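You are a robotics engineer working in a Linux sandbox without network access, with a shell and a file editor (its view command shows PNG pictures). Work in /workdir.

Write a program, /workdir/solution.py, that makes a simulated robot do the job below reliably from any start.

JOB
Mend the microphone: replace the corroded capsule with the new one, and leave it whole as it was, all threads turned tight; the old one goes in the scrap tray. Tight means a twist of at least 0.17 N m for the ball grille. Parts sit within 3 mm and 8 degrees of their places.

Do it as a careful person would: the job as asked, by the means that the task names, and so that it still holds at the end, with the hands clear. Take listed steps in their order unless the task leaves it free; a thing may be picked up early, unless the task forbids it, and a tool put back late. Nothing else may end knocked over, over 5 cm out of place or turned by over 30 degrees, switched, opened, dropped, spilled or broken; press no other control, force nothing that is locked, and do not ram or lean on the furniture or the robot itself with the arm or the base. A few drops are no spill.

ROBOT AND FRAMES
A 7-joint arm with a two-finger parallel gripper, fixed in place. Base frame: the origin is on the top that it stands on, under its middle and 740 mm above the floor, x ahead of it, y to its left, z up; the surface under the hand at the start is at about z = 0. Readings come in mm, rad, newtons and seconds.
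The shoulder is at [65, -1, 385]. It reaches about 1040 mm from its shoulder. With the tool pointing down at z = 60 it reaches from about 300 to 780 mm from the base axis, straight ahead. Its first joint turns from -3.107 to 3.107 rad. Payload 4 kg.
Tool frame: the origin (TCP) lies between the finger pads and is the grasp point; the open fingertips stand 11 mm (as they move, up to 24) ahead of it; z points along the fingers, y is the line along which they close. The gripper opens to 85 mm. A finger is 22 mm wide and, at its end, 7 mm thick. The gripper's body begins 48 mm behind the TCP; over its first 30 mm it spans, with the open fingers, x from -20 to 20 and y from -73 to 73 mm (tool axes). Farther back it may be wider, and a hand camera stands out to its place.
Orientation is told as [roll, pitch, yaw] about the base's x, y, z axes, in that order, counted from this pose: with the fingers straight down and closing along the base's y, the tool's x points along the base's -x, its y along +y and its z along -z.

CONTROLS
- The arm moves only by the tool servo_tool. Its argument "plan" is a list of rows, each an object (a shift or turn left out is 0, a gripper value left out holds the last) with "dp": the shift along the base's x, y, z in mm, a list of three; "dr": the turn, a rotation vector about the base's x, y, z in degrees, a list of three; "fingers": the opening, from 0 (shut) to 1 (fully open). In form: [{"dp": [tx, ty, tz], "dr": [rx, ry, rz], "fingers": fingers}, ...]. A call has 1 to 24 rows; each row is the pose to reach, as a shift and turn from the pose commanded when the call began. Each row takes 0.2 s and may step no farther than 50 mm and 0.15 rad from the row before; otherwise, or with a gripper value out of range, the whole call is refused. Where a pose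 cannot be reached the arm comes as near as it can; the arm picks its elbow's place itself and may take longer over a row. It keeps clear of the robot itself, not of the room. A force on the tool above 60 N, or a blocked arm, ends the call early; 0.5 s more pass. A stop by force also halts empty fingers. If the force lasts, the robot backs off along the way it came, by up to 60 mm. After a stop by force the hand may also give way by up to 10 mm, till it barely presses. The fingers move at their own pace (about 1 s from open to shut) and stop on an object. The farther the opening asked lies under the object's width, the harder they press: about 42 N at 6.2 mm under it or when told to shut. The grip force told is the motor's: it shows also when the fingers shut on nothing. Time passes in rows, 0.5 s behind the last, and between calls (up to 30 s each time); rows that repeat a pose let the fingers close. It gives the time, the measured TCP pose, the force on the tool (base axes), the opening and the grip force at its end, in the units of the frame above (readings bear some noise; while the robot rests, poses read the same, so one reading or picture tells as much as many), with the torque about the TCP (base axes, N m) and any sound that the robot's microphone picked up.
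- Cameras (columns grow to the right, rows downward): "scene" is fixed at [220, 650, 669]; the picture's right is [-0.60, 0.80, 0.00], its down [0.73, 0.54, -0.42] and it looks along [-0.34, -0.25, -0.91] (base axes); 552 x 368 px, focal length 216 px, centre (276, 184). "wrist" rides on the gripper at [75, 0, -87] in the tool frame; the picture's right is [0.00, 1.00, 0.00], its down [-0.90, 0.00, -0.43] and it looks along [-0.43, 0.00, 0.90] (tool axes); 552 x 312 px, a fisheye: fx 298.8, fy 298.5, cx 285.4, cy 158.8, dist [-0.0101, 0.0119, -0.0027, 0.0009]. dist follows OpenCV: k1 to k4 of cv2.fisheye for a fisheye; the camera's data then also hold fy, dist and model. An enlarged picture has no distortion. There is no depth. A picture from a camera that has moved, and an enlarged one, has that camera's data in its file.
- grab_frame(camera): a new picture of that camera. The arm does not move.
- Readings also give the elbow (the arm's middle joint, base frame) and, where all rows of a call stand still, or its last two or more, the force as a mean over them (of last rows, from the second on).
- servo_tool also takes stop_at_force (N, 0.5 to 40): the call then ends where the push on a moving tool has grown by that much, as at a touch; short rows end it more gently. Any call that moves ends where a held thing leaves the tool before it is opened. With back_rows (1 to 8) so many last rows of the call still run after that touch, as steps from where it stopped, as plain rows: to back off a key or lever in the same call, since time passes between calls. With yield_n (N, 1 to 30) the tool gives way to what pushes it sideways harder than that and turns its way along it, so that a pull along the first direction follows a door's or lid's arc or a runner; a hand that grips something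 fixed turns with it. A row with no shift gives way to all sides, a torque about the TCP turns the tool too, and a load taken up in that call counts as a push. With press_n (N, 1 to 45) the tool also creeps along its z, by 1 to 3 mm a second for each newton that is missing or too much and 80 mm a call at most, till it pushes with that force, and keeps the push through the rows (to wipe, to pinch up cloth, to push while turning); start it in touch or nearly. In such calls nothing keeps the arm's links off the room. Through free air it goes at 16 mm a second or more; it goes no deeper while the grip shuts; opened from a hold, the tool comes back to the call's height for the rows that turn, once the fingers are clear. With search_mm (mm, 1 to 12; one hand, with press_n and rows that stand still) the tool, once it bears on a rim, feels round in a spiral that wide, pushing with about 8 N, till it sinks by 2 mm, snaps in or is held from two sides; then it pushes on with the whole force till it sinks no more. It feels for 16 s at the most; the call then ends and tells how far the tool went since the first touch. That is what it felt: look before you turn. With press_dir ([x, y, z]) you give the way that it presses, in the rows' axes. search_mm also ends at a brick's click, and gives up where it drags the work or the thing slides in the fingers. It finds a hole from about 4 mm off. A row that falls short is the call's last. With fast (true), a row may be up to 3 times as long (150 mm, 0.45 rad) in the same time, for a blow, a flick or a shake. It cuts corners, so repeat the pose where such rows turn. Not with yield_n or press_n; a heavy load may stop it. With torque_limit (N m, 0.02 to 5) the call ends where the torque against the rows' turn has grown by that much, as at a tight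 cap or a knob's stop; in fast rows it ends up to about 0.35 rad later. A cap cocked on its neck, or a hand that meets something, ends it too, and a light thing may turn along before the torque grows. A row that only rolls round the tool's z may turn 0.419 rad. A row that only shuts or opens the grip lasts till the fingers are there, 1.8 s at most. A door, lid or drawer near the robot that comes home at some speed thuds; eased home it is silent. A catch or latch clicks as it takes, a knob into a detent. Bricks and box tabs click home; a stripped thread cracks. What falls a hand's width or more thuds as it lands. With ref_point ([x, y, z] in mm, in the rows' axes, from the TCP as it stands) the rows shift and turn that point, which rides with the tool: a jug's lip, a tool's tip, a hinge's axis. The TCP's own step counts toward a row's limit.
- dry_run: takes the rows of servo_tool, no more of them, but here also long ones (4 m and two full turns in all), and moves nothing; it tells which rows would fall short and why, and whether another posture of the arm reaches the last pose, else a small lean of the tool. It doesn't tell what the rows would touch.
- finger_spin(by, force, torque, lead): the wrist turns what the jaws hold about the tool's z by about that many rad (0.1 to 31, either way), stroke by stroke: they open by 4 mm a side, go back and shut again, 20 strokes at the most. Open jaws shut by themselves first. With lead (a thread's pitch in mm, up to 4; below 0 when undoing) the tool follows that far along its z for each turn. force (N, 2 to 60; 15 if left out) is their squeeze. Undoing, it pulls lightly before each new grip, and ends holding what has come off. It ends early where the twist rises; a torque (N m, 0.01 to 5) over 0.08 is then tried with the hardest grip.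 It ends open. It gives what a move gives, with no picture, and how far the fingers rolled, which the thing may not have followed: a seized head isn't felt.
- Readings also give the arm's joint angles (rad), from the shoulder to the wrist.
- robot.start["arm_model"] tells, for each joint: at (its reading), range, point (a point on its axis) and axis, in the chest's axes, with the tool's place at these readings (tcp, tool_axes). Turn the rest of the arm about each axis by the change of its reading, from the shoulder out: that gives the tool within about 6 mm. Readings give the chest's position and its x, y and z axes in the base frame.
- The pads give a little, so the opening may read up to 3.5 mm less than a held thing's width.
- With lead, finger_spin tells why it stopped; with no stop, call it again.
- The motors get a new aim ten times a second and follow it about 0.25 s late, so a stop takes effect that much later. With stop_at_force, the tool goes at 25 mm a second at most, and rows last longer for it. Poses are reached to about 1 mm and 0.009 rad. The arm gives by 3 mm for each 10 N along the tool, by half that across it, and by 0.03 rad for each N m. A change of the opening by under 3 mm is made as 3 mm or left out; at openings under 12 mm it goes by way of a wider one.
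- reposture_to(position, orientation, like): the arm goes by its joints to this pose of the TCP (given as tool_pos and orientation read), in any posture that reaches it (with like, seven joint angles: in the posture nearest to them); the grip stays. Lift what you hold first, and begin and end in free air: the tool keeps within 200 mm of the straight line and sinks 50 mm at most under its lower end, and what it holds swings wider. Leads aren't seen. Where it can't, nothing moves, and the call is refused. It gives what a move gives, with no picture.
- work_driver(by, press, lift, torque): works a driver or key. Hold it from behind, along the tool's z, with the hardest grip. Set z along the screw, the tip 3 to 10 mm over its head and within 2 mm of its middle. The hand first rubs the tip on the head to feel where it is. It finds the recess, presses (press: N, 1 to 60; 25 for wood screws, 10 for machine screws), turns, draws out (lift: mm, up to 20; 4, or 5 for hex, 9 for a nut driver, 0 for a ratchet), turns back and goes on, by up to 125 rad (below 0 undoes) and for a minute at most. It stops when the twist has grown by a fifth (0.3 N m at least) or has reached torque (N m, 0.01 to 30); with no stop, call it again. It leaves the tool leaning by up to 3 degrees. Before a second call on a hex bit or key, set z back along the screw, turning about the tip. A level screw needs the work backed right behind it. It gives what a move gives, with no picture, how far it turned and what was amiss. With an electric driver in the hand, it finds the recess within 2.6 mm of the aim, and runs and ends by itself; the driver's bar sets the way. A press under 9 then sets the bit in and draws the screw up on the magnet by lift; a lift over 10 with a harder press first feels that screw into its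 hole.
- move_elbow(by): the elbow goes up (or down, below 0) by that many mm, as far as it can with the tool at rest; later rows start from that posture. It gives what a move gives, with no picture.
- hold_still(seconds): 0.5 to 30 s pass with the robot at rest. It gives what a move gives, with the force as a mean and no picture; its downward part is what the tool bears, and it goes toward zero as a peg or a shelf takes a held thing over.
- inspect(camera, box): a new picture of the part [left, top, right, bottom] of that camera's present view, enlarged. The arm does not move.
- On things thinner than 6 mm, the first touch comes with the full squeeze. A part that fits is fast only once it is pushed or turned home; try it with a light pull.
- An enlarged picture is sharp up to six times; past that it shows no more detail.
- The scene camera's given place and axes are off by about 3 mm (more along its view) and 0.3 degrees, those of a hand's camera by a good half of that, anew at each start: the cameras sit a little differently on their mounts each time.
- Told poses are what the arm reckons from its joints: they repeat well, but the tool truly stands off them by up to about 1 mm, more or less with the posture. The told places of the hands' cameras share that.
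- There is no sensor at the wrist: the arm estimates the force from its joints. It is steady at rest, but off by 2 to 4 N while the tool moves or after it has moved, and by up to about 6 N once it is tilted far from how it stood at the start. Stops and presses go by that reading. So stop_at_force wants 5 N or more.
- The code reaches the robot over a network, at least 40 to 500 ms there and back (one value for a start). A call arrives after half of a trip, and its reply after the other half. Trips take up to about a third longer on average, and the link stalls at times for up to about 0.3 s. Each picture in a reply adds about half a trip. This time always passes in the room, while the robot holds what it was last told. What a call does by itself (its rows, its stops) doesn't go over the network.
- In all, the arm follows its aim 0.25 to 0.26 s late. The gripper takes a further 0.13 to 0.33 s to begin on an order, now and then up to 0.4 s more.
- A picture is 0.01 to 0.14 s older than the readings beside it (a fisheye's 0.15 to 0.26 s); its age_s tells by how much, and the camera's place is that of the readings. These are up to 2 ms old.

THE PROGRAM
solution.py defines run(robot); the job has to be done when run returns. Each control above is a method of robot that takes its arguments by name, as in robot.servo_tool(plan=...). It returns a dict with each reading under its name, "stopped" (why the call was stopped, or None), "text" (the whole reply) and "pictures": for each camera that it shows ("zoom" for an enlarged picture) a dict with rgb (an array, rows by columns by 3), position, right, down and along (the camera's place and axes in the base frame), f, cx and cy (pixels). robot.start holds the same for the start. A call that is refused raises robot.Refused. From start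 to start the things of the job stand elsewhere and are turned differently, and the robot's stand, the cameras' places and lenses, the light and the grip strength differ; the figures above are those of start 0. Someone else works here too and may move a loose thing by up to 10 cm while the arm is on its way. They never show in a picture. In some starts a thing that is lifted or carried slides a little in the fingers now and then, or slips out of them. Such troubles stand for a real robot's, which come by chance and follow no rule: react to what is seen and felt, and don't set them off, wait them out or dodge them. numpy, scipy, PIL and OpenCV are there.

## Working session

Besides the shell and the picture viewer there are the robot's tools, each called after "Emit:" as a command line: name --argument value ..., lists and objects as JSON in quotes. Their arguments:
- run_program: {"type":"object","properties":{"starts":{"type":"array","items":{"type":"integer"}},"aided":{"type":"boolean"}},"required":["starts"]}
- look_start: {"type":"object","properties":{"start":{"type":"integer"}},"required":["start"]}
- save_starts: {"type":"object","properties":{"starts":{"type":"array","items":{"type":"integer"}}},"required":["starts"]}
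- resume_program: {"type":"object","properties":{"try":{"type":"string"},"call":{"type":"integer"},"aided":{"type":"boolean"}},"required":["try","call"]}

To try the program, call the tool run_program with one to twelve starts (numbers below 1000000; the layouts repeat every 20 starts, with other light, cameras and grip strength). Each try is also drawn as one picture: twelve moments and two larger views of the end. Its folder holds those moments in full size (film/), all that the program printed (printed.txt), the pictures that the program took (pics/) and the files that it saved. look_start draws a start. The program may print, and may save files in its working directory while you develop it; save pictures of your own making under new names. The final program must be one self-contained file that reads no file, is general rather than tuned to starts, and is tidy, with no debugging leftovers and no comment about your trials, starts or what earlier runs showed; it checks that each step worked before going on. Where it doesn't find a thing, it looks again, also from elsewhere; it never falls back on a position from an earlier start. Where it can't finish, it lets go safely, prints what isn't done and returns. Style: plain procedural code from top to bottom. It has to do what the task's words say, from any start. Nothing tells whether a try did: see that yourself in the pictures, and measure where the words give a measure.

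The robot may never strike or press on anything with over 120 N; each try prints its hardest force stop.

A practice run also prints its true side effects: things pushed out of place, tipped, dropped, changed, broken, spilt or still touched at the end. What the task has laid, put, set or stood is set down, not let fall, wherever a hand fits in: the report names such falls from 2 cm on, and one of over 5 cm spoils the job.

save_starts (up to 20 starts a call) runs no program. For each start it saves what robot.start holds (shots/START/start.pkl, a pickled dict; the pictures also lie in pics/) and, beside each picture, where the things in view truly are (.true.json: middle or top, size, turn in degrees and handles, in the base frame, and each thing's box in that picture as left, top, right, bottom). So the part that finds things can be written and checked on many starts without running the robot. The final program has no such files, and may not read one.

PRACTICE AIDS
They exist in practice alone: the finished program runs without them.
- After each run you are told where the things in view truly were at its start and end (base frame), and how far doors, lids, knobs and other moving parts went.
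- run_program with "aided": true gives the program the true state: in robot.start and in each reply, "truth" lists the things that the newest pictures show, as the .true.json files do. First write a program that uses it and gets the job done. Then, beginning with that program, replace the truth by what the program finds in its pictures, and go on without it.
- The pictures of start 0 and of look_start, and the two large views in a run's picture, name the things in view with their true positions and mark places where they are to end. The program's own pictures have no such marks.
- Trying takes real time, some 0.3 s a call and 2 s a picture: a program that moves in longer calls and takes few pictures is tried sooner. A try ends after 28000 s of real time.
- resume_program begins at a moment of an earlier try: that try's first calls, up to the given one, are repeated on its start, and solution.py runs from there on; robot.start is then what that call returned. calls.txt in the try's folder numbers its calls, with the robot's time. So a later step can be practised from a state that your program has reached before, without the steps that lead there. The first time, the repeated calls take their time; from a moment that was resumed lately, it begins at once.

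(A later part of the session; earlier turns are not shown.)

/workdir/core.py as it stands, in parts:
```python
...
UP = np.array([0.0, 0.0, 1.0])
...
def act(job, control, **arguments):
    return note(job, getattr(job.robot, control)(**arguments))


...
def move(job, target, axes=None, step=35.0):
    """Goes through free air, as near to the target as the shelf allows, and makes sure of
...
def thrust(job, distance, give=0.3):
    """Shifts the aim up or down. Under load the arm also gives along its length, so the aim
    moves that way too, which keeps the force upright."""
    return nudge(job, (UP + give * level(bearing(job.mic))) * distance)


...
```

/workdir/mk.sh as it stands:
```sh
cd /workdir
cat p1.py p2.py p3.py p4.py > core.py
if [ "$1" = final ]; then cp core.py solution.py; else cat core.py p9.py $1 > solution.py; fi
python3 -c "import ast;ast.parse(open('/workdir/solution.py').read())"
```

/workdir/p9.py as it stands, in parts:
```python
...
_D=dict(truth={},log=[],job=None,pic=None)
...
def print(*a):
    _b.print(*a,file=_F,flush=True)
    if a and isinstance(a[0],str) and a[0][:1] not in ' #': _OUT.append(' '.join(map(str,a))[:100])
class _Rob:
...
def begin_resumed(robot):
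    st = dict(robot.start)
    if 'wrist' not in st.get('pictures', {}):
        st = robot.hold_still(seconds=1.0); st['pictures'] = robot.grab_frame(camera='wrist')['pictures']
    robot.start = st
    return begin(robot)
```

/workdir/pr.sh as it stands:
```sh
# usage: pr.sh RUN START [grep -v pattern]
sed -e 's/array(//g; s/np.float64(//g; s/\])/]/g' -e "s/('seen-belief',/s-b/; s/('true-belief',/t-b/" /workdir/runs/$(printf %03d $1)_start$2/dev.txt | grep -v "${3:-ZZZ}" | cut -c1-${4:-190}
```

```bash
cd /workdir && sh pr.sh 42 27 'dry' | head -70; echo ------; sh pr.sh 42 36 | head -70
```

```text
   #1 t3 reposture_to  |   [179.5, 492.8, 366.5] [-0.5, -1.1, -0.3] 85.1
   calib [198.8 568.8   0. ] [ 0.6 -0.8 -1.9] [-0.2 -0.1 -0.2] 9
   tray [250.7 423.5   0. ]
   cand new capsule [([124.0, 544.0, 12.0], 180, 90), ([169.0, 569.0, 18.0], 0, 0)]
#20 t35 take_off [] q [ 1.1  1.  -0.4  1.   0.4  1.2  2.2]
   top#24 grille [198.7 567.9 143. ] tilt 0.5 sh 0.99 | true ([200.0, 570.0, 145.0], 0)
   #30 t129 finger_spin  |  -12.758 [199.1, 569.6, 148.7] [-0.8, -0.4, -0.9] 73.7
   #31 t167 finger_spin it has come off its thread and is still held |  -6.283 [198.9, 568.9, 155.1] [-1.8, -0.4, -1.4] 49.9
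HARNESS drops grille [  0.   1. 184.]
Setback: the grille is no longer in the fingers.
#34 t173 withdraw [] q [ 0.9  1.  -0.9  1.2  0.8  1.2  2.8]
#38 t178 take_stock [] q [ 1.   0.9 -1.   1.   0.7  1.5  2.9]
   top#42 grille [198.5 567.9 146.4] tilt 0.5 sh 0.98 | true ([200.0, 570.0, 148.0], 0)
#42 t186 survey [] q [ 1.2  0.8 -0.2  1.2  0.2  1.2 -0.1]
   tray [251.5 423.7   0. ]
#51 t203 take_off [] q [ 1.   0.8 -0.8  1.   0.6  1.5  2. ]
   top#55 grille [198.3 568.1 146. ] tilt 0.5 sh 0.94 | true ([200.0, 570.0, 148.0], 0)
   #62 t234 finger_spin it turns too hard, or the strokes slip, at about 1.34 N m |  -0.262 [199.2, 567.8, 149.0] [-1.1, -0.4, 0.0] 63.6
   #63 t269 finger_spin it turns too hard, or the strokes slip, at about 1.25 N m |  -1.03 [199.5, 568.9, 150.3] [-1.5, -0.9, -0.2] 75.2
   #64 t283 finger_spin it turns too hard, or the strokes slip, at about 1.29 N m |  -0.506 [199.3, 569.4, 150.5] [0.2, -0.1, -1.7] 64.0
   #65 t297 finger_spin it turns too hard, or the strokes slip, at about 1.24 N m |  -0.506 [199.2, 569.4, 150.8] [-0.4, -0.2, 1.6] 64.0
   #66 t332 finger_spin it turns too hard, or the strokes slip, at about 1.27 N m |  -1.047 [199.5, 569.3, 152.8] [0.2, -1.9, -2.1] 75.2
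Stopped: the grille does not come off its thread.
#66 t332 withdraw [] q [ 1.3  0.9 -0.   1.3  0.1  0.9 -0.8]
Not done: take off the grille and the pop filter; put the old capsule in the scrap tray; fit the new capsule; put the pop filter back; screw the grille tight.
cpu 11
------
   REFUSED reposture_to it found no way there; nothing moved
   REFUSED reposture_to it found no way there; nothing moved
Setback: it found no way there; nothing moved.
#2 t0 withdraw [] q [ 2.4  0.3  0.3  1.6 -0.1  1.3  1. ]
   #3 t2 servo_tool stopped in row 1: the arm was blocked (arm near the robot's body); the commanded pose is n |   [-191.6, 323.8, 405.4] [1.6, 0.1, -2.1] 85.3
#3 t2 take_stock [] q [ 2.4  0.3  0.3  1.6 -0.1  1.3  1. ]
   REFUSED reposture_to it found no way there; nothing moved
   #5 t6 reposture_to the arm was blocked (arm near the robot's body); the commanded pose is now the measured on |   [-253.3, 233.8, 539.2] [0.3, 0.3, -2.1] 85.3
   #6 t9 reposture_to the arm was blocked (arm near the robot's body); the commanded pose is now the measured on |   [-294.1, 253.3, 586.3] [0.8, -0.8, -0.5] 85.3
   REFUSED reposture_to it found no way there; nothing moved
Setback: it found no way there; nothing moved.
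#7 t9 withdraw [] q [ 2.7  0.1  0.2  1.2 -0.   1.6  1.1]
#8 t12 take_stock [] q [ 2.6  0.4  0.2  1.7 -0.1  1.1  1.1]
   REFUSED reposture_to it found no way there; nothing moved
   #10 t17 reposture_to  |   [-339.0, 224.7, 1041.9] [4.6, 1.0, -3.2] 85.3
   #11 t21 reposture_to  |   [48.6, 457.9, 1041.5] [0.7, -0.5, -3.3] 85.3
   REFUSED reposture_to it found no way there; nothing moved
Setback: it found no way there; nothing moved.
#12 t21 withdraw [] q [ 1.8 -0.   0.2  0.5 -0.   1.2  1.1]
   #13 t26 servo_tool stopped in row 21: the arm was blocked (arm near the robot's body); the commanded pose is  |   [48.3, 458.2, 405.7] [2.0, 0.0, -1.1] 85.3
#13 t26 take_stock [] q [ 1.7  0.3  0.1  1.6 -0.   1.2  1.2]
   #14 t28 reposture_to the arm was blocked (arm near the robot's body); the commanded pose is now the measured on |   [48.7, 458.6, 405.5] [1.1, -0.3, -0.6] 85.3
   calib [ 49.2 569.9   0. ] [ 2.1 -1.  -0.7] [-0.2 -0.2 -0. ] 9
   tray [175.2 644.1   0. ]
   cand new capsule [([124.0, 515.0, 12.0], 180, 90), ([19.0, 570.0, 18.0], 0, 0)]
#33 t65 take_off [] q [ 1.3  1.  -0.5  1.1  0.4  1.2  2.2]
   top#37 grille [ 49.2 569.7 144.4] tilt 0.7 sh 0.99 | true ([50.0, 570.0, 145.0], 0)
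   #42 t160 finger_spin  |  -12.758 [49.7, 569.9, 149.7] [0.3, -1.4, -1.9] 63.9
   #43 t197 finger_spin it has come off its thread and is still held |  -6.283 [49.7, 569.6, 156.1] [0.4, -1.7, -1.9] 51.7
   held#45 grille w 51.7 s-b [-0.2, -0.4, -0.1], 'turn 0.0') t-b [-0.8, -1.4, -0.6], 'tilt', 0, 0)
#45 t200 set_down [] q [ 1.1  1.  -1.   1.3  0.8  1.2  2.8]
   spot [-76. 565.   0.] 104 0 6.5
   held#52 grille w 51.7 s-b [-0.2, -0.4, -0.1], 'turn 0.0') t-b [ 0.1,  0.7, -0.5], 'tilt', 0, 1)
#56 t222 take_off [] q [ 1.7  1.  -0.2  1.3  0.3  0.8 -0.2]
   top#60 filter [ 48.9 570.5 142.9] tilt 0.2 sh 1.00 | true ([50.0, 570.0, 143.0], 0)
HARNESS drops filter [ -0.  -0. 180.]
   held#70 filter w 31.6 s-b [ 8.6,  0. , 11.7], 'turn -21.5') t-b [-0.4,  0.1, 22.5], 'tilt', 0, 0)
   held#72 filter w 31.6 s-b [0.3, 0. , 6.6], 'turn 0.0') t-b [-9.1,  0.6, 18.8], 'tilt', 22, 0)
#72 t247 set_down [] q [ 1.5  0.8 -0.2  1.3  0.2  1.  -0.1]
   spot [224. 505.   0.] 12 -22 12.3
   held#79 filter w 31.6 None t-b [-104.2, -100.9, -162.5], 'tilt', 0, 0)
Setback: the filter is no longer in the fingers.
#79 t259 withdraw [] q [ 1.7  1.   0.4  1.8  0.2  0.4 -1.5]
#81 t264 take_stock [] q [ 1.4  0.6  0.2  1.4 -0.1  1.2 -1. ]
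   top#84 filter [ 49.  570.6 143.6] tilt 0.2 sh 1.00 | true ([49.0, 570.0, 143.0], 0)
#84 t270 survey [] q [ 1.5  0.8 -0.1  1.3  0.1  1.1 -0.1]
   tray [176.5 645.2   0. ]
#93 t290 take_off [] q [ 1.3  0.8 -0.7  1.1  0.5  1.4  2.1]
   top#97 filter [ 49.  570.9 143.5] tilt 0.2 sh 1.00 | true ([49.0, 570.0, 143.0], 0)
   held#105 filter w 32.3 s-b [-0.7, -0.4,  1.8], 'turn 0.0') t-b [-0.1, -0. ,  0.4], 'tilt', 0, 1)
#105 t312 set_down [] q [ 1.5  0.8 -0.1  1.3  0.1  1.  -0.1]
   spot [224. 505.   0.] 72 0 11.7
HARNESS drops filter [174. -66.  94.]
   held#112 filter w 31.6 None t-b [-0.5,  0.8, 69.4], 'tilt', 0, 0)
Setback: the filter is no longer in the fingers.
#112 t323 withdraw [] q [ 1.2  0.9 -0.   1.5  0.1  0.7 -0. ]
#114 t328 take_stock [] q [ 1.2  0.6 -0.   1.3  0.   1.3 -0. ]
   seated#117 old capsule [ 49.2 570.5 131. ] tilt 0.0 sh 0.96 | true ([50.0, 570.0, 131.0], 0)
   top#117 filter None | true ([224.0, 504.0, 12.0], 0)
   top#118 old capsule [ 49.4 570.8 131.6] tilt 0.5 sh 0.95 | true ([50.0, 570.0, 131.0], 0)
#118 t332 survey [] q [ 1.5  0.8 -0.1  1.3  0.1  1.1 -0.1]
   tray [176.1 645.1   0. ]
   cand filter [([224.0, 505.0, 12.0], 0, 0), ([224.0, 650.0, 20.0], 90, 90), ([159.0, 700.0, 20.0], 0, 90)]
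#127 t353 take_off [] q [ 1.3  0.8 -0.7  1.1  0.5  1.4  2.1]
   top#131 old capsule [ 49.2 570.8 131.5] tilt 0.4 sh 0.96 | true ([50.0, 570.0, 131.0], 0)
   #144 t392 servo_tool  | pop  [49.9, 573.2, 166.9] [0.4, -1.0, 0.0] 24.1
   held#147 old capsule w 24.1 s-b [-0.8, -0.4,  1.8], 'turn -5.0') t-b [-1. ,  0.2,  1.1], 'tilt', 0, 5)
#147 t396 put_in_tray [] q [ 1.5  0.9 -0.1  1.3  0.1  1.  -0.1]
   held#153 old capsule w 24.1 s-b [-0.8, -0.4,  1.7], 'turn -0.0') t-b [-1.2,  0.2,  1.6], 'tilt', 5, 5)
   rest#163 old capsule [175.8 643.6  22.3] tilt 0.2 sh 0.98 | true ([176.0, 643.0, 23.0], 0)
```

```bash
cd /workdir && for s in 30 32 38; do sh pr.sh 42 $s 'dry' | sed -n 5,45p; echo -----; done
```

```text
#20 t29 take_off [] q [ 1.1  0.8 -0.3  1.3  0.2  1.1  2.3]
   top#25 grille [201.1 520.6 143.9] tilt 0.6 sh 0.98 | true ([200.0, 520.0, 145.0], 0)
   #32 t125 finger_spin  |  -12.933 [200.4, 520.1, 148.3] [-1.0, -2.3, 0.2] 73.4
   #33 t163 finger_spin it has come off its thread and is still held |  -6.283 [200.9, 520.9, 155.2] [-0.7, -0.7, -0.9] 50.0
   held#35 grille w 50.0 s-b [ 0.4,  0.5, -1.4], 'turn 0.0') t-b [ 0.4,  1.8, -3.2], 'tilt', 1, 0)
#35 t165 set_down [] q [ 0.8  1.  -1.   1.4  0.8  1.2  2.9]
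   spot [ 76. 516.   0.] 88 0 6.9
HARNESS drops grille [ -0.   1. 207.]
Setback: the grille is no longer in the fingers.
#39 t170 withdraw [] q [ 0.8  1.  -1.   1.4  0.8  1.2  2.9]
#42 t174 take_stock [] q [ 0.8  0.8 -1.1  1.2  0.7  1.5  3. ]
   top#46 grille [200.9 520.2 147.1] tilt 0.7 sh 1.00 | true ([200.0, 520.0, 148.0], 0)
#46 t182 survey [] q [ 1.2  0.7 -0.2  1.4  0.2  1.1 -0.1]
   tray [387.2 718.2   0. ]
#55 t198 take_off [] q [ 0.9  0.7 -0.8  1.2  0.5  1.4  2. ]
   top#59 grille [201.2 519.9 146.7] tilt 0.6 sh 0.95 | true ([200.0, 520.0, 148.0], 0)
   #64 t226 finger_spin it turns too hard, or the strokes slip, at about 1.34 N m |  -0.506 [200.3, 521.5, 148.8] [0.9, -1.0, 0.4] 63.9
   #65 t241 finger_spin it turns too hard, or the strokes slip, at about 1.30 N m |  -0.489 [199.8, 521.1, 149.2] [0.2, -0.7, 0.6] 63.9
   #66 t277 finger_spin it turns too hard, or the strokes slip, at about 1.28 N m |  -1.047 [200.7, 520.1, 150.1] [0.1, -0.5, -0.2] 75.1
   #67 t291 finger_spin it turns too hard, or the strokes slip, at about 1.35 N m |  -0.384 [200.6, 520.2, 150.6] [0.2, -1.2, 0.7] 63.9
   #68 t305 finger_spin it turns too hard, or the strokes slip, at about 1.29 N m |  -0.122 [200.3, 520.6, 150.9] [-0.1, -0.9, 1.4] 74.1
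Stopped: the grille does not come off its thread.
#68 t305 withdraw [] q [ 1.1  0.9 -0.4  1.5  0.4  0.9  0.2]
Not done: take off the grille and the pop filter; put the old capsule in the scrap tray; fit the new capsule; put the pop filter back; screw the grille tight.
cpu 11
-----
#20 t34 take_off [] q [ 0.5  0.9  0.2  1.2 -0.2  1.1 -2.3]
   top#25 grille [578.8 200.4 145. ] tilt 0.4 sh 0.95 | true ([580.0, 200.0, 145.0], 0)
   #32 t130 finger_spin  |  -12.933 [580.0, 200.1, 151.2] [1.6, -0.1, -1.0] 75.2
   #33 t168 finger_spin it has come off its thread and is still held |  -6.109 [580.0, 200.2, 158.6] [-0.2, -1.6, -0.7] 49.9
   held#35 grille w 49.9 s-b [0.4, 0.3, 1.3], 'turn 0.0') t-b [-0.5, -0.3,  0.6], 'tilt', 0, 1)
#35 t170 set_down [] q [-0.1  1.  -0.9  1.4  0.8  1.2  2.8]
   spot [574.  75.   0.] 8 0 6.9
HARNESS drops grille [  1.  -1. 208.]
Setback: the grille is no longer in the fingers.
#39 t176 withdraw [] q [-0.1  1.  -0.9  1.3  0.8  1.2  2.8]
#42 t181 take_stock [] q [-0.1  0.8 -1.   1.2  0.7  1.5  2.9]
   top#46 grille [578.7 200.1 148. ] tilt 0.6 sh 0.96 | true ([580.0, 200.0, 148.0], 0)
#46 t189 survey [] q [ 0.3  0.7 -0.2  1.3  0.1  1.1 -0.1]
   tray [423.5 303.7   0. ]
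#55 t207 take_off [] q [ 0.   0.8 -0.8  1.2  0.5  1.4  2. ]
   top#59 grille [578.9 200.3 147.8] tilt 0.6 sh 0.94 | true ([580.0, 200.0, 148.0], 0)
   #65 t266 finger_spin it turns too hard, or the strokes slip, at about 0.98 N m |  -3.962 [580.0, 198.7, 151.5] [0.2, -0.3, -1.2] 64.8
   #66 t332 finger_spin it turns too hard, or the strokes slip, at about 0.98 N m |  -5.498 [579.3, 198.3, 153.6] [-0.3, 0.0, 0.7] 64.3
   #67 t399 finger_spin  |  -6.615 [579.5, 199.5, 155.6] [0.5, -1.0, -0.4] 64.0
   #68 t471 finger_spin  |  -11.537 [578.0, 198.7, 160.0] [1.0, 0.1, 1.0] 74.4
   #69 t558 finger_spin  |  -8.325 [579.3, 200.0, 161.5] [-0.1, -1.7, -1.8] 74.4
Stopped: the grille does not come off its thread.
#69 t558 withdraw [] q [ 0.5  0.8  0.2  1.4 -0.2  0.9 -0.7]
Not done: take off the grille and the pop filter; put the old capsule in the scrap tray; fit the new capsule; put the pop filter back; screw the grille tight.
cpu 10
-----
#20 t35 take_off [] q [ 1.1  1.  -0.4  1.   0.3  1.2  2.2]
   top#24 grille [199.8 570.3 144.5] tilt 0.6 sh 0.99 | true ([200.0, 570.0, 145.0], 0)
   #31 t130 finger_spin  |  -12.758 [200.1, 570.7, 148.8] [-0.7, 1.5, -1.6] 73.4
   #32 t170 finger_spin it has come off its thread and is still held |  -6.283 [200.3, 569.6, 155.3] [1.4, -0.2, -2.1] 50.0
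HARNESS drops grille [  0.  -0. 191.]
   #35 t176 servo_tool stopped in row 1: the held thing left the tool; the commanded pose is now the measured one |   [199.9, 572.2, 199.0] [0.9, -1.9, -2.2] 0.0
   #36 t177 servo_tool stopped in row 1: the held thing left the tool; the commanded pose is now the measured one |   [199.9, 572.2, 199.0] [1.0, -1.7, -2.5] 0.0
Setback: the grille is no longer in the fingers.
#37 t178 withdraw [] q [ 0.9  1.  -0.9  1.2  0.8  1.2  2.8]
#40 t182 take_stock [] q [ 1.   0.9 -1.   1.   0.7  1.5  2.9]
   top#44 grille [199.5 570.2 147.7] tilt 0.6 sh 1.00 | true ([200.0, 570.0, 148.0], 0)
#44 t190 survey [] q [ 1.2  0.8 -0.2  1.2  0.2  1.2 -0.1]
   tray [226.4 821.5   0. ]
#53 t208 take_off [] q [ 1.   0.8 -0.8  1.   0.5  1.5  2. ]
   top#57 grille [199.4 570.2 147.9] tilt 0.8 sh 0.97 | true ([200.0, 570.0, 148.0], 0)
   #62 t237 finger_spin it turns too hard, or the strokes slip, at about 1.27 N m |  -0.279 [199.9, 570.4, 150.4] [0.2, -1.1, -2.5] 63.9
   #63 t273 finger_spin it turns too hard, or the strokes slip, at about 1.27 N m |  -1.414 [200.3, 570.8, 151.2] [1.1, 1.6, -2.8] 75.1
   #64 t298 finger_spin it turns too hard, or the strokes slip, at about 1.27 N m |  -0.593 [200.7, 570.7, 151.2] [-0.5, 0.9, -1.7] 74.1
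   #65 t312 finger_spin it turns too hard, or the strokes slip, at about 1.29 N m |  -0.506 [200.2, 571.5, 151.3] [0.4, -0.8, -3.2] 63.9
   #66 t350 finger_spin it turns too hard, or the strokes slip, at about 1.28 N m |  -1.536 [200.8, 571.3, 151.9] [0.4, -0.8, -2.4] 75.1
Stopped: the grille does not come off its thread.
#66 t350 withdraw [] q [ 1.3  0.9 -0.1  1.3  0.1  0.9 -0.7]
Not done: take off the grille and the pop filter; put the old capsule in the scrap tray; fit the new capsule; put the pop filter back; screw the grille tight.
cpu 9
-----
```

```bash
cd /workdir && ls runs/042_start27 && cat runs/042_start27/printed.txt | head -20; sed -n 50,70p runs/042_start27/calls.txt | cut -c1-300; ls runs/042_start27/film; ls runs | tail -15
```

```text
calls.txt
dev.txt
film
film.png
log.pkl
pics
printed.txt
solution.py
HARNESS drops grille [  0.   1. 184.] | Setback: the grille is no longer in the fingers. | Stopped: the grille does not come off its thread. | Not done: take off the grille and the pop filter; put the old capsule in the scrap tray; fit the new | cpu 11
50 203.2 s servo_tool
51 203.4 s grab_frame
52 205.5 s servo_tool
53 209.8 s servo_tool
54 211.7 s servo_tool
55 211.9 s inspect
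56 213.6 s servo_tool
57 214.6 s servo_tool
58 215.7 s servo_tool
59 216.8 s servo_tool
60 219.1 s servo_tool
61 221.6 s servo_tool
62 234.3 s finger_spin
63 269.2 s finger_spin
64 283.1 s finger_spin
65 297.0 s finger_spin
66 331.6 s finger_spin
67 333.3 s servo_tool
68 334.8 s servo_tool
00_0s.png
01_15s.png
02_28s.png
03_35s.png
04_48s.png
05_129s.png
06_177s.png
07_196s.png
08_222s.png
09_234s.png
10_297s.png
11_335s.png
041_start31
041_start41
041_start42
041_start45
041_start47
042_start20
042_start22
042_start27
042_start29
042_start30
042_start32
042_start33
042_start36
042_start38
042_start39
```

```bash
cd /workdir && grep -l "does not screw\|did not screw\|turns too hard" runs/0[2-4]*/dev.txt | head -30; grep -h "turns too hard" runs/0[2-4]*/dev.txt | cut -c1-150 | grep -v "at about 1\.[23]" | head -30
```

```text
runs/042_start27/dev.txt
runs/042_start30/dev.txt
runs/042_start32/dev.txt
runs/042_start38/dev.txt
   #65 t266 finger_spin it turns too hard, or the strokes slip, at about 0.98 N m |  -3.962 [580.0, 198.7, 151.5] [0.2, -0.3, -1.2] 64.8
   #66 t332 finger_spin it turns too hard, or the strokes slip, at about 0.98 N m |  -5.498 [579.3, 198.3, 153.6] [-0.3, 0.0, 0.7] 64.3
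```

View /workdir/runs/042_start27/film.png

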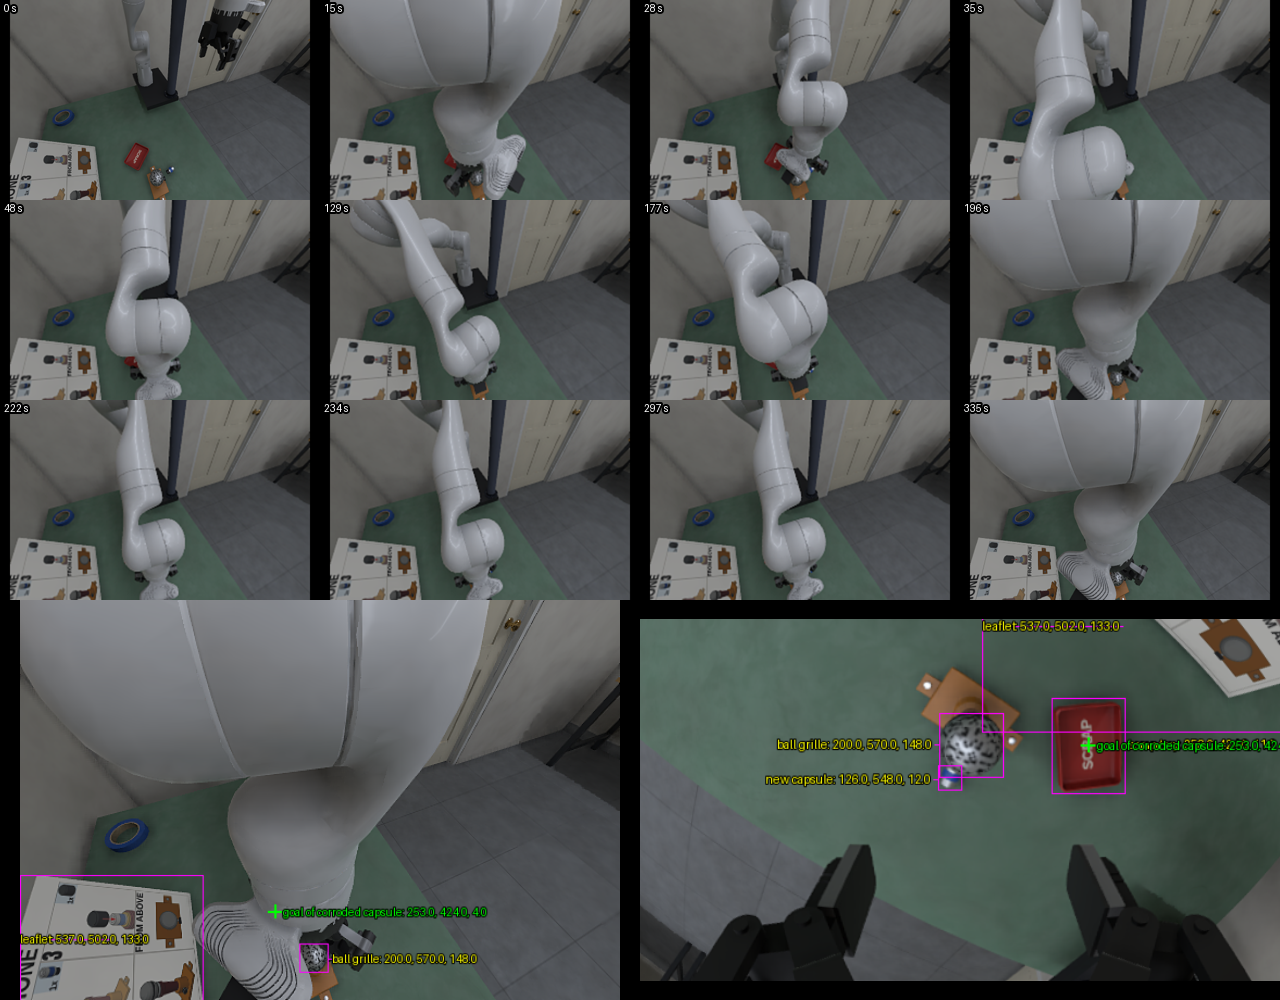

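```bash
cd /workdir && sh pr.sh 42 22 'dry' | tail -22; sh pr.sh 42 20 | grep -n "nowhere\|HARNESS\|cand\|Setback" | head -60
```

```text
#305 t528 pick_up ['grille'] q [ 0.4  0.7 -0.1  1.6  0.1  0.9 -0.1]
   grip grille straight (72, 0, 70.0, 2.5, 1.1)) bearing 42
   rest#310 grille [445.3 342.6  27. ] tilt 0.0 sh 0.91 | true ([445.0, 342.0, 27.0], 0)
   held#317 grille w 50.0 s-b [-0.9,  0.8,  1.1], 'turn 0.0') t-b [-1.2,  0.7,  0.2], 'tilt', 0, 0)
#318 t545 bring_over [] q [ 0.6  1.  -0.2  1.6  0.3  0.6  0.3]
HARNESS drops grille [ -0.  -0. 206.]
Setback: the grille is no longer in the fingers.
#322 t552 withdraw [] q [ 0.4  0.7 -0.1  1.6  0.1  0.9 -0.1]
#325 t556 take_stock [] q [ 0.4  0.5 -0.1  1.4  0.1  1.2 -0.1]
   top#328 grille [509.8 226.6 148.1] tilt 0.7 sh 0.98 | true ([509.0, 226.0, 148.0], 0)
#328 t559 survey [] q [ 0.4  0.6 -0.1  1.5  0.1  1.  -0.1]
   tray [661.9 243.3   0. ]
   top#341 grille [509.6 226.4 147.2] tilt 0.7 sh 0.97 | true ([509.0, 226.0, 148.0], 0)
#347 t591 screw_on [] q [ 0.4  0.8 -0.1  1.6  0.1  0.8 -0.1]
   #348 t647 finger_spin  |  10.996 [509.1, 226.1, 148.5] [-0.1, -0.4, 0.9] 74.0
   #349 t692 finger_spin the twist at the wrist rose to the torque asked for |  7.54 [509.4, 226.3, 147.7] [-1.6, 1.3, 1.2] 73.6
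   twist 0.53
   top#357 grille [509.3 226.4 144.3] tilt 0.6 sh 0.97 | true ([509.0, 226.0, 145.0], 0)
The grille holds a twist of 0.53 N m.
#357 t704 withdraw [] q [ 0.4  0.7 -0.1  1.6  0.   0.9 -0. ]
The microphone is mended.
cpu 50
4:   cand new capsule [([220.0, 396.0, 12.0], 150, 90), ([80.0, 276.0, 12.0], -120, 90), ([-200.0, 596.0, 12.0], 0, 90)]
12:HARNESS drops grille [-125.  -20.  122.]
15:Setback: the grille is no longer in the fingers.
23:   cand grille [([150.0, 871.0, 30.0], -90, 77), ([235.0, 801.0, 30.0], 135, 77), ([185.0, 881.0, 30.0], -135, 77)]
35:HARNESS drops old capsule [ -0.   0. 184.]
36:Setback: the old capsule is no longer in the fingers.
55:HARNESS drops new capsule [ 120. -175.   51.]
56:Setback: the new capsule is no longer in the fingers.
63:   cand new capsule [([230.0, 417.0, 12.0], 150, 90), ([-235.0, 292.0, 12.0], 90, 90), ([-235.0, 877.0, 12.0], 90, 90)]
87:HARNESS drops new capsule [-31. -15. 217.]
89:Setback: the new capsule is no longer in the fingers.
96:   cand new capsule [([-235.0, 877.0, 12.0], 90, 90), ([-235.0, 292.0, 12.0], 90, 90)]
102:   cand new capsule [([-235.0, 302.0, 12.0], 90, 90), ([-235.0, 872.0, 12.0], 90, 90)]
114:   cand new capsule [([-235.0, 547.0, 18.0], 0, 0), ([-235.0, 652.0, 18.0], 0, 0), ([-235.0, 437.0, 18.0], 0, 0)]
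128:   cand new capsule [([-235.0, 812.0, 12.0], 90, 90), ([-125.0, 77.0, 12.0], -120, 90), ([-110.0, 102.0, 12.0], -150, 90)]
139:Setback: the new capsule is nowhere to be seen within reach.
146:   cand new capsule [([-120.0, 87.0, 12.0], -120, 90), ([-235.0, 312.0, 12.0], 90, 90), ([-235.0, 387.0, 12.0], -90, 90)]
152:   cand new capsule [([-235.0, 867.0, 12.0], -90, 90), ([-235.0, 812.0, 12.0], 90, 90), ([-115.0, 102.0, 12.0], -120, 90)]
171:   cand new capsule [([-235.0, 577.0, 18.0], 0, 0), ([-240.0, 537.0, 18.0], 0, 0), ([-240.0, 602.0, 18.0], 0, 0)]
185:   cand new capsule [([-235.0, 867.0, 12.0], -90, 90), ([-235.0, 822.0, 12.0], -90, 90), ([-235.0, 627.0, 12.0], -60, 90)]
196:Setback: the new capsule is nowhere to be seen within reach.
203:   cand new capsule [([-235.0, 832.0, 12.0], -90, 90), ([-235.0, 627.0, 12.0], -60, 90), ([-120.0, 87.0, 12.0], -120, 90)]
209:   cand new capsule [([-235.0, 822.0, 12.0], -90, 90), ([-235.0, 627.0, 12.0], -60, 90), ([-125.0, 77.0, 12.0], -120, 90)]
227:   cand new capsule [([-235.0, 832.0, 12.0], -90, 90), ([-235.0, 867.0, 18.0], 0, 0), ([-235.0, 557.0, 18.0], 0, 0)]
242:   cand new capsule [([-235.0, 812.0, 12.0], -90, 90), ([-235.0, 867.0, 12.0], -90, 90), ([-235.0, 627.0, 12.0], -60, 90)]
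254:Setback: the new capsule is nowhere to be seen within reach.
262:   cand new capsule [([-235.0, 812.0, 12.0], -90, 90), ([-235.0, 627.0, 12.0], -60, 90), ([-115.0, 102.0, 12.0], -120, 90)]
268:   cand new capsule [([-235.0, 802.0, 12.0], -90, 90), ([-235.0, 867.0, 12.0], -90, 90), ([-235.0, 627.0, 12.0], -60, 90)]
286:   cand new capsule [([-235.0, 627.0, 18.0], 0, 0), ([-235.0, 827.0, 12.0], 90, 90), ([-235.0, 867.0, 12.0], -90, 90)]
300:   cand new capsule [([-235.0, 812.0, 12.0], -90, 90), ([-235.0, 867.0, 12.0], -90, 90), ([-235.0, 627.0, 12.0], -60, 90)]
311:Setback: the new capsule is nowhere to be seen within reach.
318:   cand new capsule [([-235.0, 867.0, 12.0], -90, 90), ([-235.0, 837.0, 12.0], -90, 90), ([380.0, 497.0, 12.0], 120, 90)]
324:   cand new capsule [([70.0, 497.0, 18.0], 0, 0), ([-235.0, 867.0, 12.0], -90, 90), ([-235.0, 822.0, 12.0], -90, 90)]
352:HARNESS drops filter [129.  -5.  52.]
355:HARNESS drops filter [129.  -5. 171.]
357:Setback: the filter is no longer in the fingers.
365:   cand filter [([230.0, 567.0, 12.0], 0, 0), ([-235.0, 842.0, 16.0], -90, 90), ([-235.0, 627.0, 16.0], 0, 90)]
385:   cand grille [([130.0, 522.0, 27.0], 0, 0), ([150.0, 822.0, 30.0], 0, 77), ([65.0, 597.0, 27.0], 0, 0)]
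```

```bash
cd /workdir && cat > t1.py <<'EOF'

def run(robot):
    robot=_Rob(robot)
    job=begin_resumed(robot); _D['job']=job
    job.mic=np.array([199.,569.,0.])
    def show(tag): print(tag,job.tcp,job.reading['force'],job.reading['wrist_torque'],job.reading['gripper_width'],job.reading['stopped'])
    show('start')
    rest=job.reading['force'][2]; up=0
    for i in range(10):
        thrust(job,1.5,0.15); up+=1.5; show('pull')
        if rest-job.reading['force'][2]>20: break
    free = rest-job.reading['force'][2]<8
    print('free',free)
    if not free:
        thrust(job,-up,0.15); show('back')
        r=act(job,'finger_spin',by=3.2,force=20,torque=0.08,lead=1.0); print(r['text'][:600])
        r=act(job,'finger_spin',by=-12,force=40,lead=-1.0); print(r['text'][:600])
    move(job,job.tcp+UP*40); show('end')
    _b.print(open('dev.txt').read())
EOF
sh mk.sh t1.py
```

```text
(no output)
```

Emit:
resume_program --try "042_start27" --call 61 --aided true

```text
start 27: the program ran to its end; ended at 236 s after 13 calls; force stops 0; side effects: mic grille is still touched; picture: runs/043_start27/film.png
truly, at the start (base frame, mm): new capsule middle [126.0, 548.0, 12.0], turned 10.0 degrees; ball grille middle [200.0, 570.0, 145.0], turned -90.0 degrees; scrap tray top [253.0, 424.0, 4.0], turned 43.0 degrees
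truly, at the end (base frame, mm): pop filter middle [200.0, 571.0, 143.0], turned -91.0 degrees; new capsule middle [126.0, 548.0, 12.0], turned 10.0 degrees; ball grille middle [200.0, 572.0, 203.0], turned -79.0 degrees; scrap tray middle [253.0, 424.0, 11.0], turned 43.0 degrees; leaflet middle [537.0, 502.0, 133.0], turned -87.0 degrees
start [198.8 568.1 148.7] [-0.1, -3.1, 1.9] [0.37, -0.37, -0.03] 51.3 None
pull [198.8 568.1 148.7] [0.6, -1.6, -1.5] [0.37, -0.36, -0.04] 51.3 None
pull [198.8 568.1 148.7] [0.6, -0.9, -3.2] [0.39, -0.39, -0.03] 51.3 None
pull [197.4 568.2 152.6] [-0.2, -2.6, -1.2] [0.52, -0.26, 0.07] 51.3 None
pull [198.1 568.7 153.7] [0.2, -1.1, -2.1] [0.3, -0.19, 0.03] 51.3 None
pull [198.3 568.8 155.5] [0.9, -0.8, -2.2] [0.23, 0.06, 0.04] 51.3 None
pull [198.3 568.9 156.5] [0.4, 0.6, -1.9] [0.0, -0.08, 0.04] 51.3 None
pull [198.5 569.4 158.5] [0.1, -0.8, -1.3] [0.21, 0.03, 0.0] 51.3 None
pull [198.6 569.5 159.5] [-0.3, -0.9, -2.0] [0.3, -0.12, 0.04] 51.3 None
pull [198.7 570.1 161.5] [-0.8, -0.9, -3.3] [0.24, -0.09, 0.12] 51.3 None
pull [198.6 569.8 163.2] [0.2, -0.9, -1.4] [0.24, 0.02, 0.07] 51.3 None
free True
end [199.1 570.4 203.5] [0.1, 0.5, -1.5] [-0.23, -0.11, 0.08] 51.3 None
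```

View /workdir/runs/042_start36/film.png

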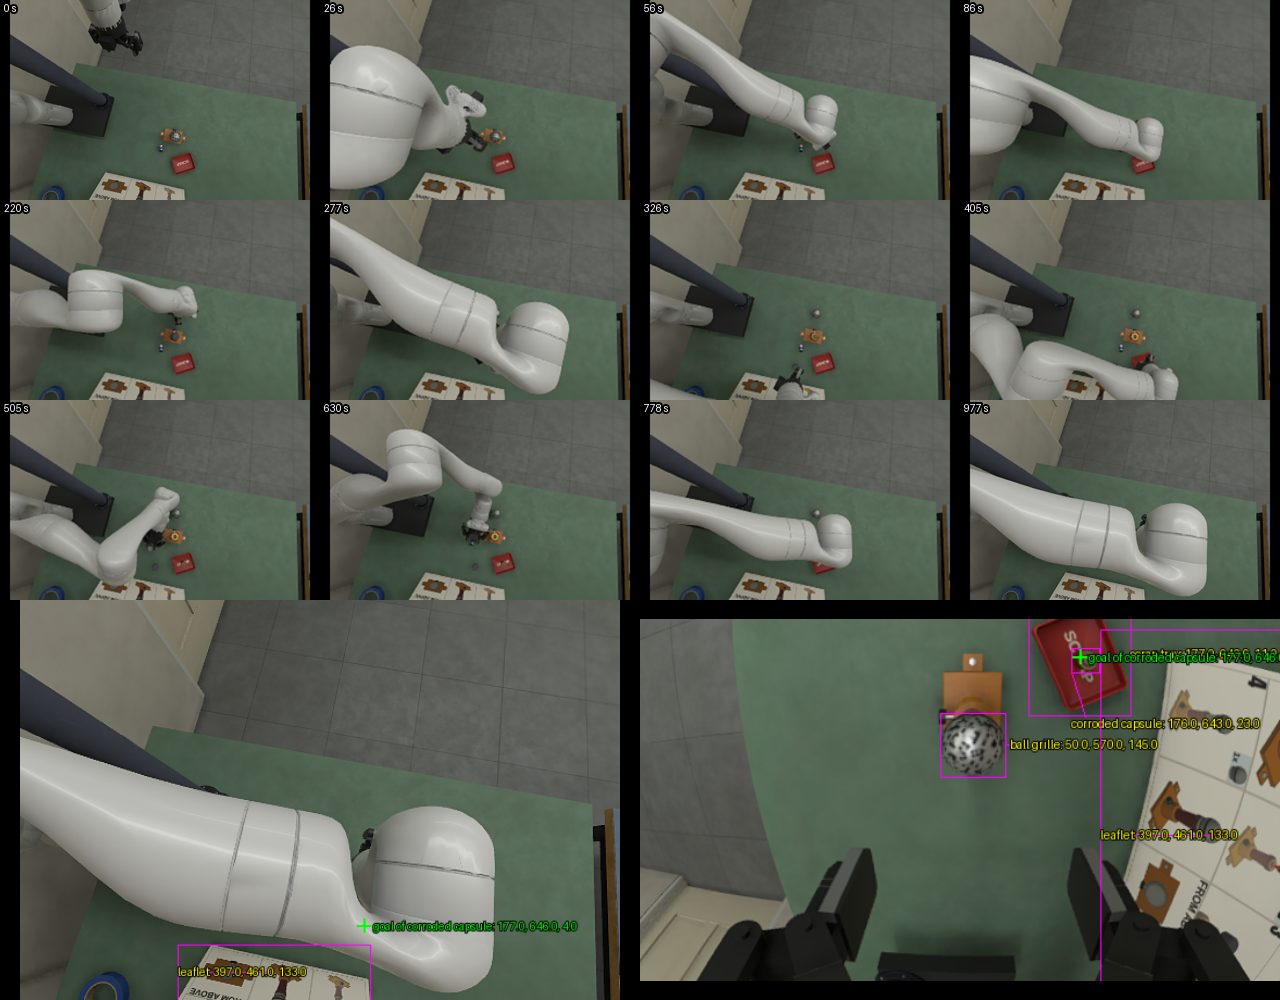

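```bash
cd /workdir && head -20 runs/042_start36/calls.txt; head -12 runs/041_start16/calls.txt; cat runs/041_start16/printed.txt; ls shots | sort -n | tr '\n' ' '; grep -l "REFUSED\|robot's body" runs/*/dev.txt runs/*/printed.txt
```

```text
1 2.5 s servo_tool
2 6.5 s reposture_to
3 8.7 s reposture_to
4 12.0 s servo_tool
5 17.0 s reposture_to
6 20.7 s reposture_to
7 26.2 s servo_tool
8 28.0 s reposture_to
9 30.6 s servo_tool
10 33.5 s servo_tool
11 34.1 s inspect
12 36.0 s servo_tool
13 36.5 s grab_frame
14 40.4 s servo_tool
15 40.9 s grab_frame
16 44.8 s servo_tool
17 45.2 s grab_frame
18 49.1 s servo_tool
19 49.5 s grab_frame
20 51.8 s servo_tool
1 2.4 s reposture_to
2 3.6 s servo_tool
3 5.0 s servo_tool
4 5.1 s inspect
5 6.5 s servo_tool
6 6.7 s grab_frame
7 10.0 s servo_tool
8 10.1 s grab_frame
9 13.5 s servo_tool
10 13.6 s grab_frame
11 17.0 s servo_tool
12 17.1 s grab_frame
The grille holds a twist of 0.51 N m.
The microphone is mended.
0 1 2 3 4 5 6 7 8 9 runs/040_start1/dev.txt
runs/042_start20/dev.txt
runs/042_start36/dev.txt
runs/024_start9/printed.txt
runs/026_start9/printed.txt
runs/028_start3/printed.txt
runs/031_start9/printed.txt
```

Emit:
save_starts --starts '[10,11,12,13,14,15,16,17,18,19,20,21,22,36,56,76,96,116,136,156]'

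```text
shots/10: start.pkl, pics/000_scene.true.json, pics/000_wrist.true.json
shots/11: start.pkl, pics/000_scene.true.json, pics/000_wrist.true.json
shots/12: start.pkl, pics/000_scene.true.json, pics/000_wrist.true.json
shots/13: start.pkl, pics/000_scene.true.json, pics/000_wrist.true.json
shots/14: start.pkl, pics/000_scene.true.json, pics/000_wrist.true.json
shots/15: start.pkl, pics/000_scene.true.json, pics/000_wrist.true.json
shots/16: start.pkl, pics/000_scene.true.json, pics/000_wrist.true.json
shots/17: start.pkl, pics/000_scene.true.json, pics/000_wrist.true.json
shots/18: start.pkl, pics/000_scene.true.json, pics/000_wrist.true.json
shots/19: start.pkl, pics/000_scene.true.json, pics/000_wrist.true.json
shots/20: start.pkl, pics/000_scene.true.json, pics/000_wrist.true.json
shots/21: start.pkl, pics/000_scene.true.json, pics/000_wrist.true.json
shots/22: start.pkl, pics/000_scene.true.json, pics/000_wrist.true.json
shots/36: start.pkl, pics/000_scene.true.json, pics/000_wrist.true.json
shots/56: start.pkl, pics/000_scene.true.json, pics/000_wrist.true.json
shots/76: start.pkl, pics/000_scene.true.json, pics/000_wrist.true.json
shots/96: start.pkl, pics/000_scene.true.json, pics/000_wrist.true.json
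shots/116: start.pkl, pics/000_scene.true.json, pics/000_wrist.true.json
shots/136: start.pkl, pics/000_scene.true.json, pics/000_wrist.true.json
shots/156: start.pkl, pics/000_scene.true.json, pics/000_wrist.true.json
```

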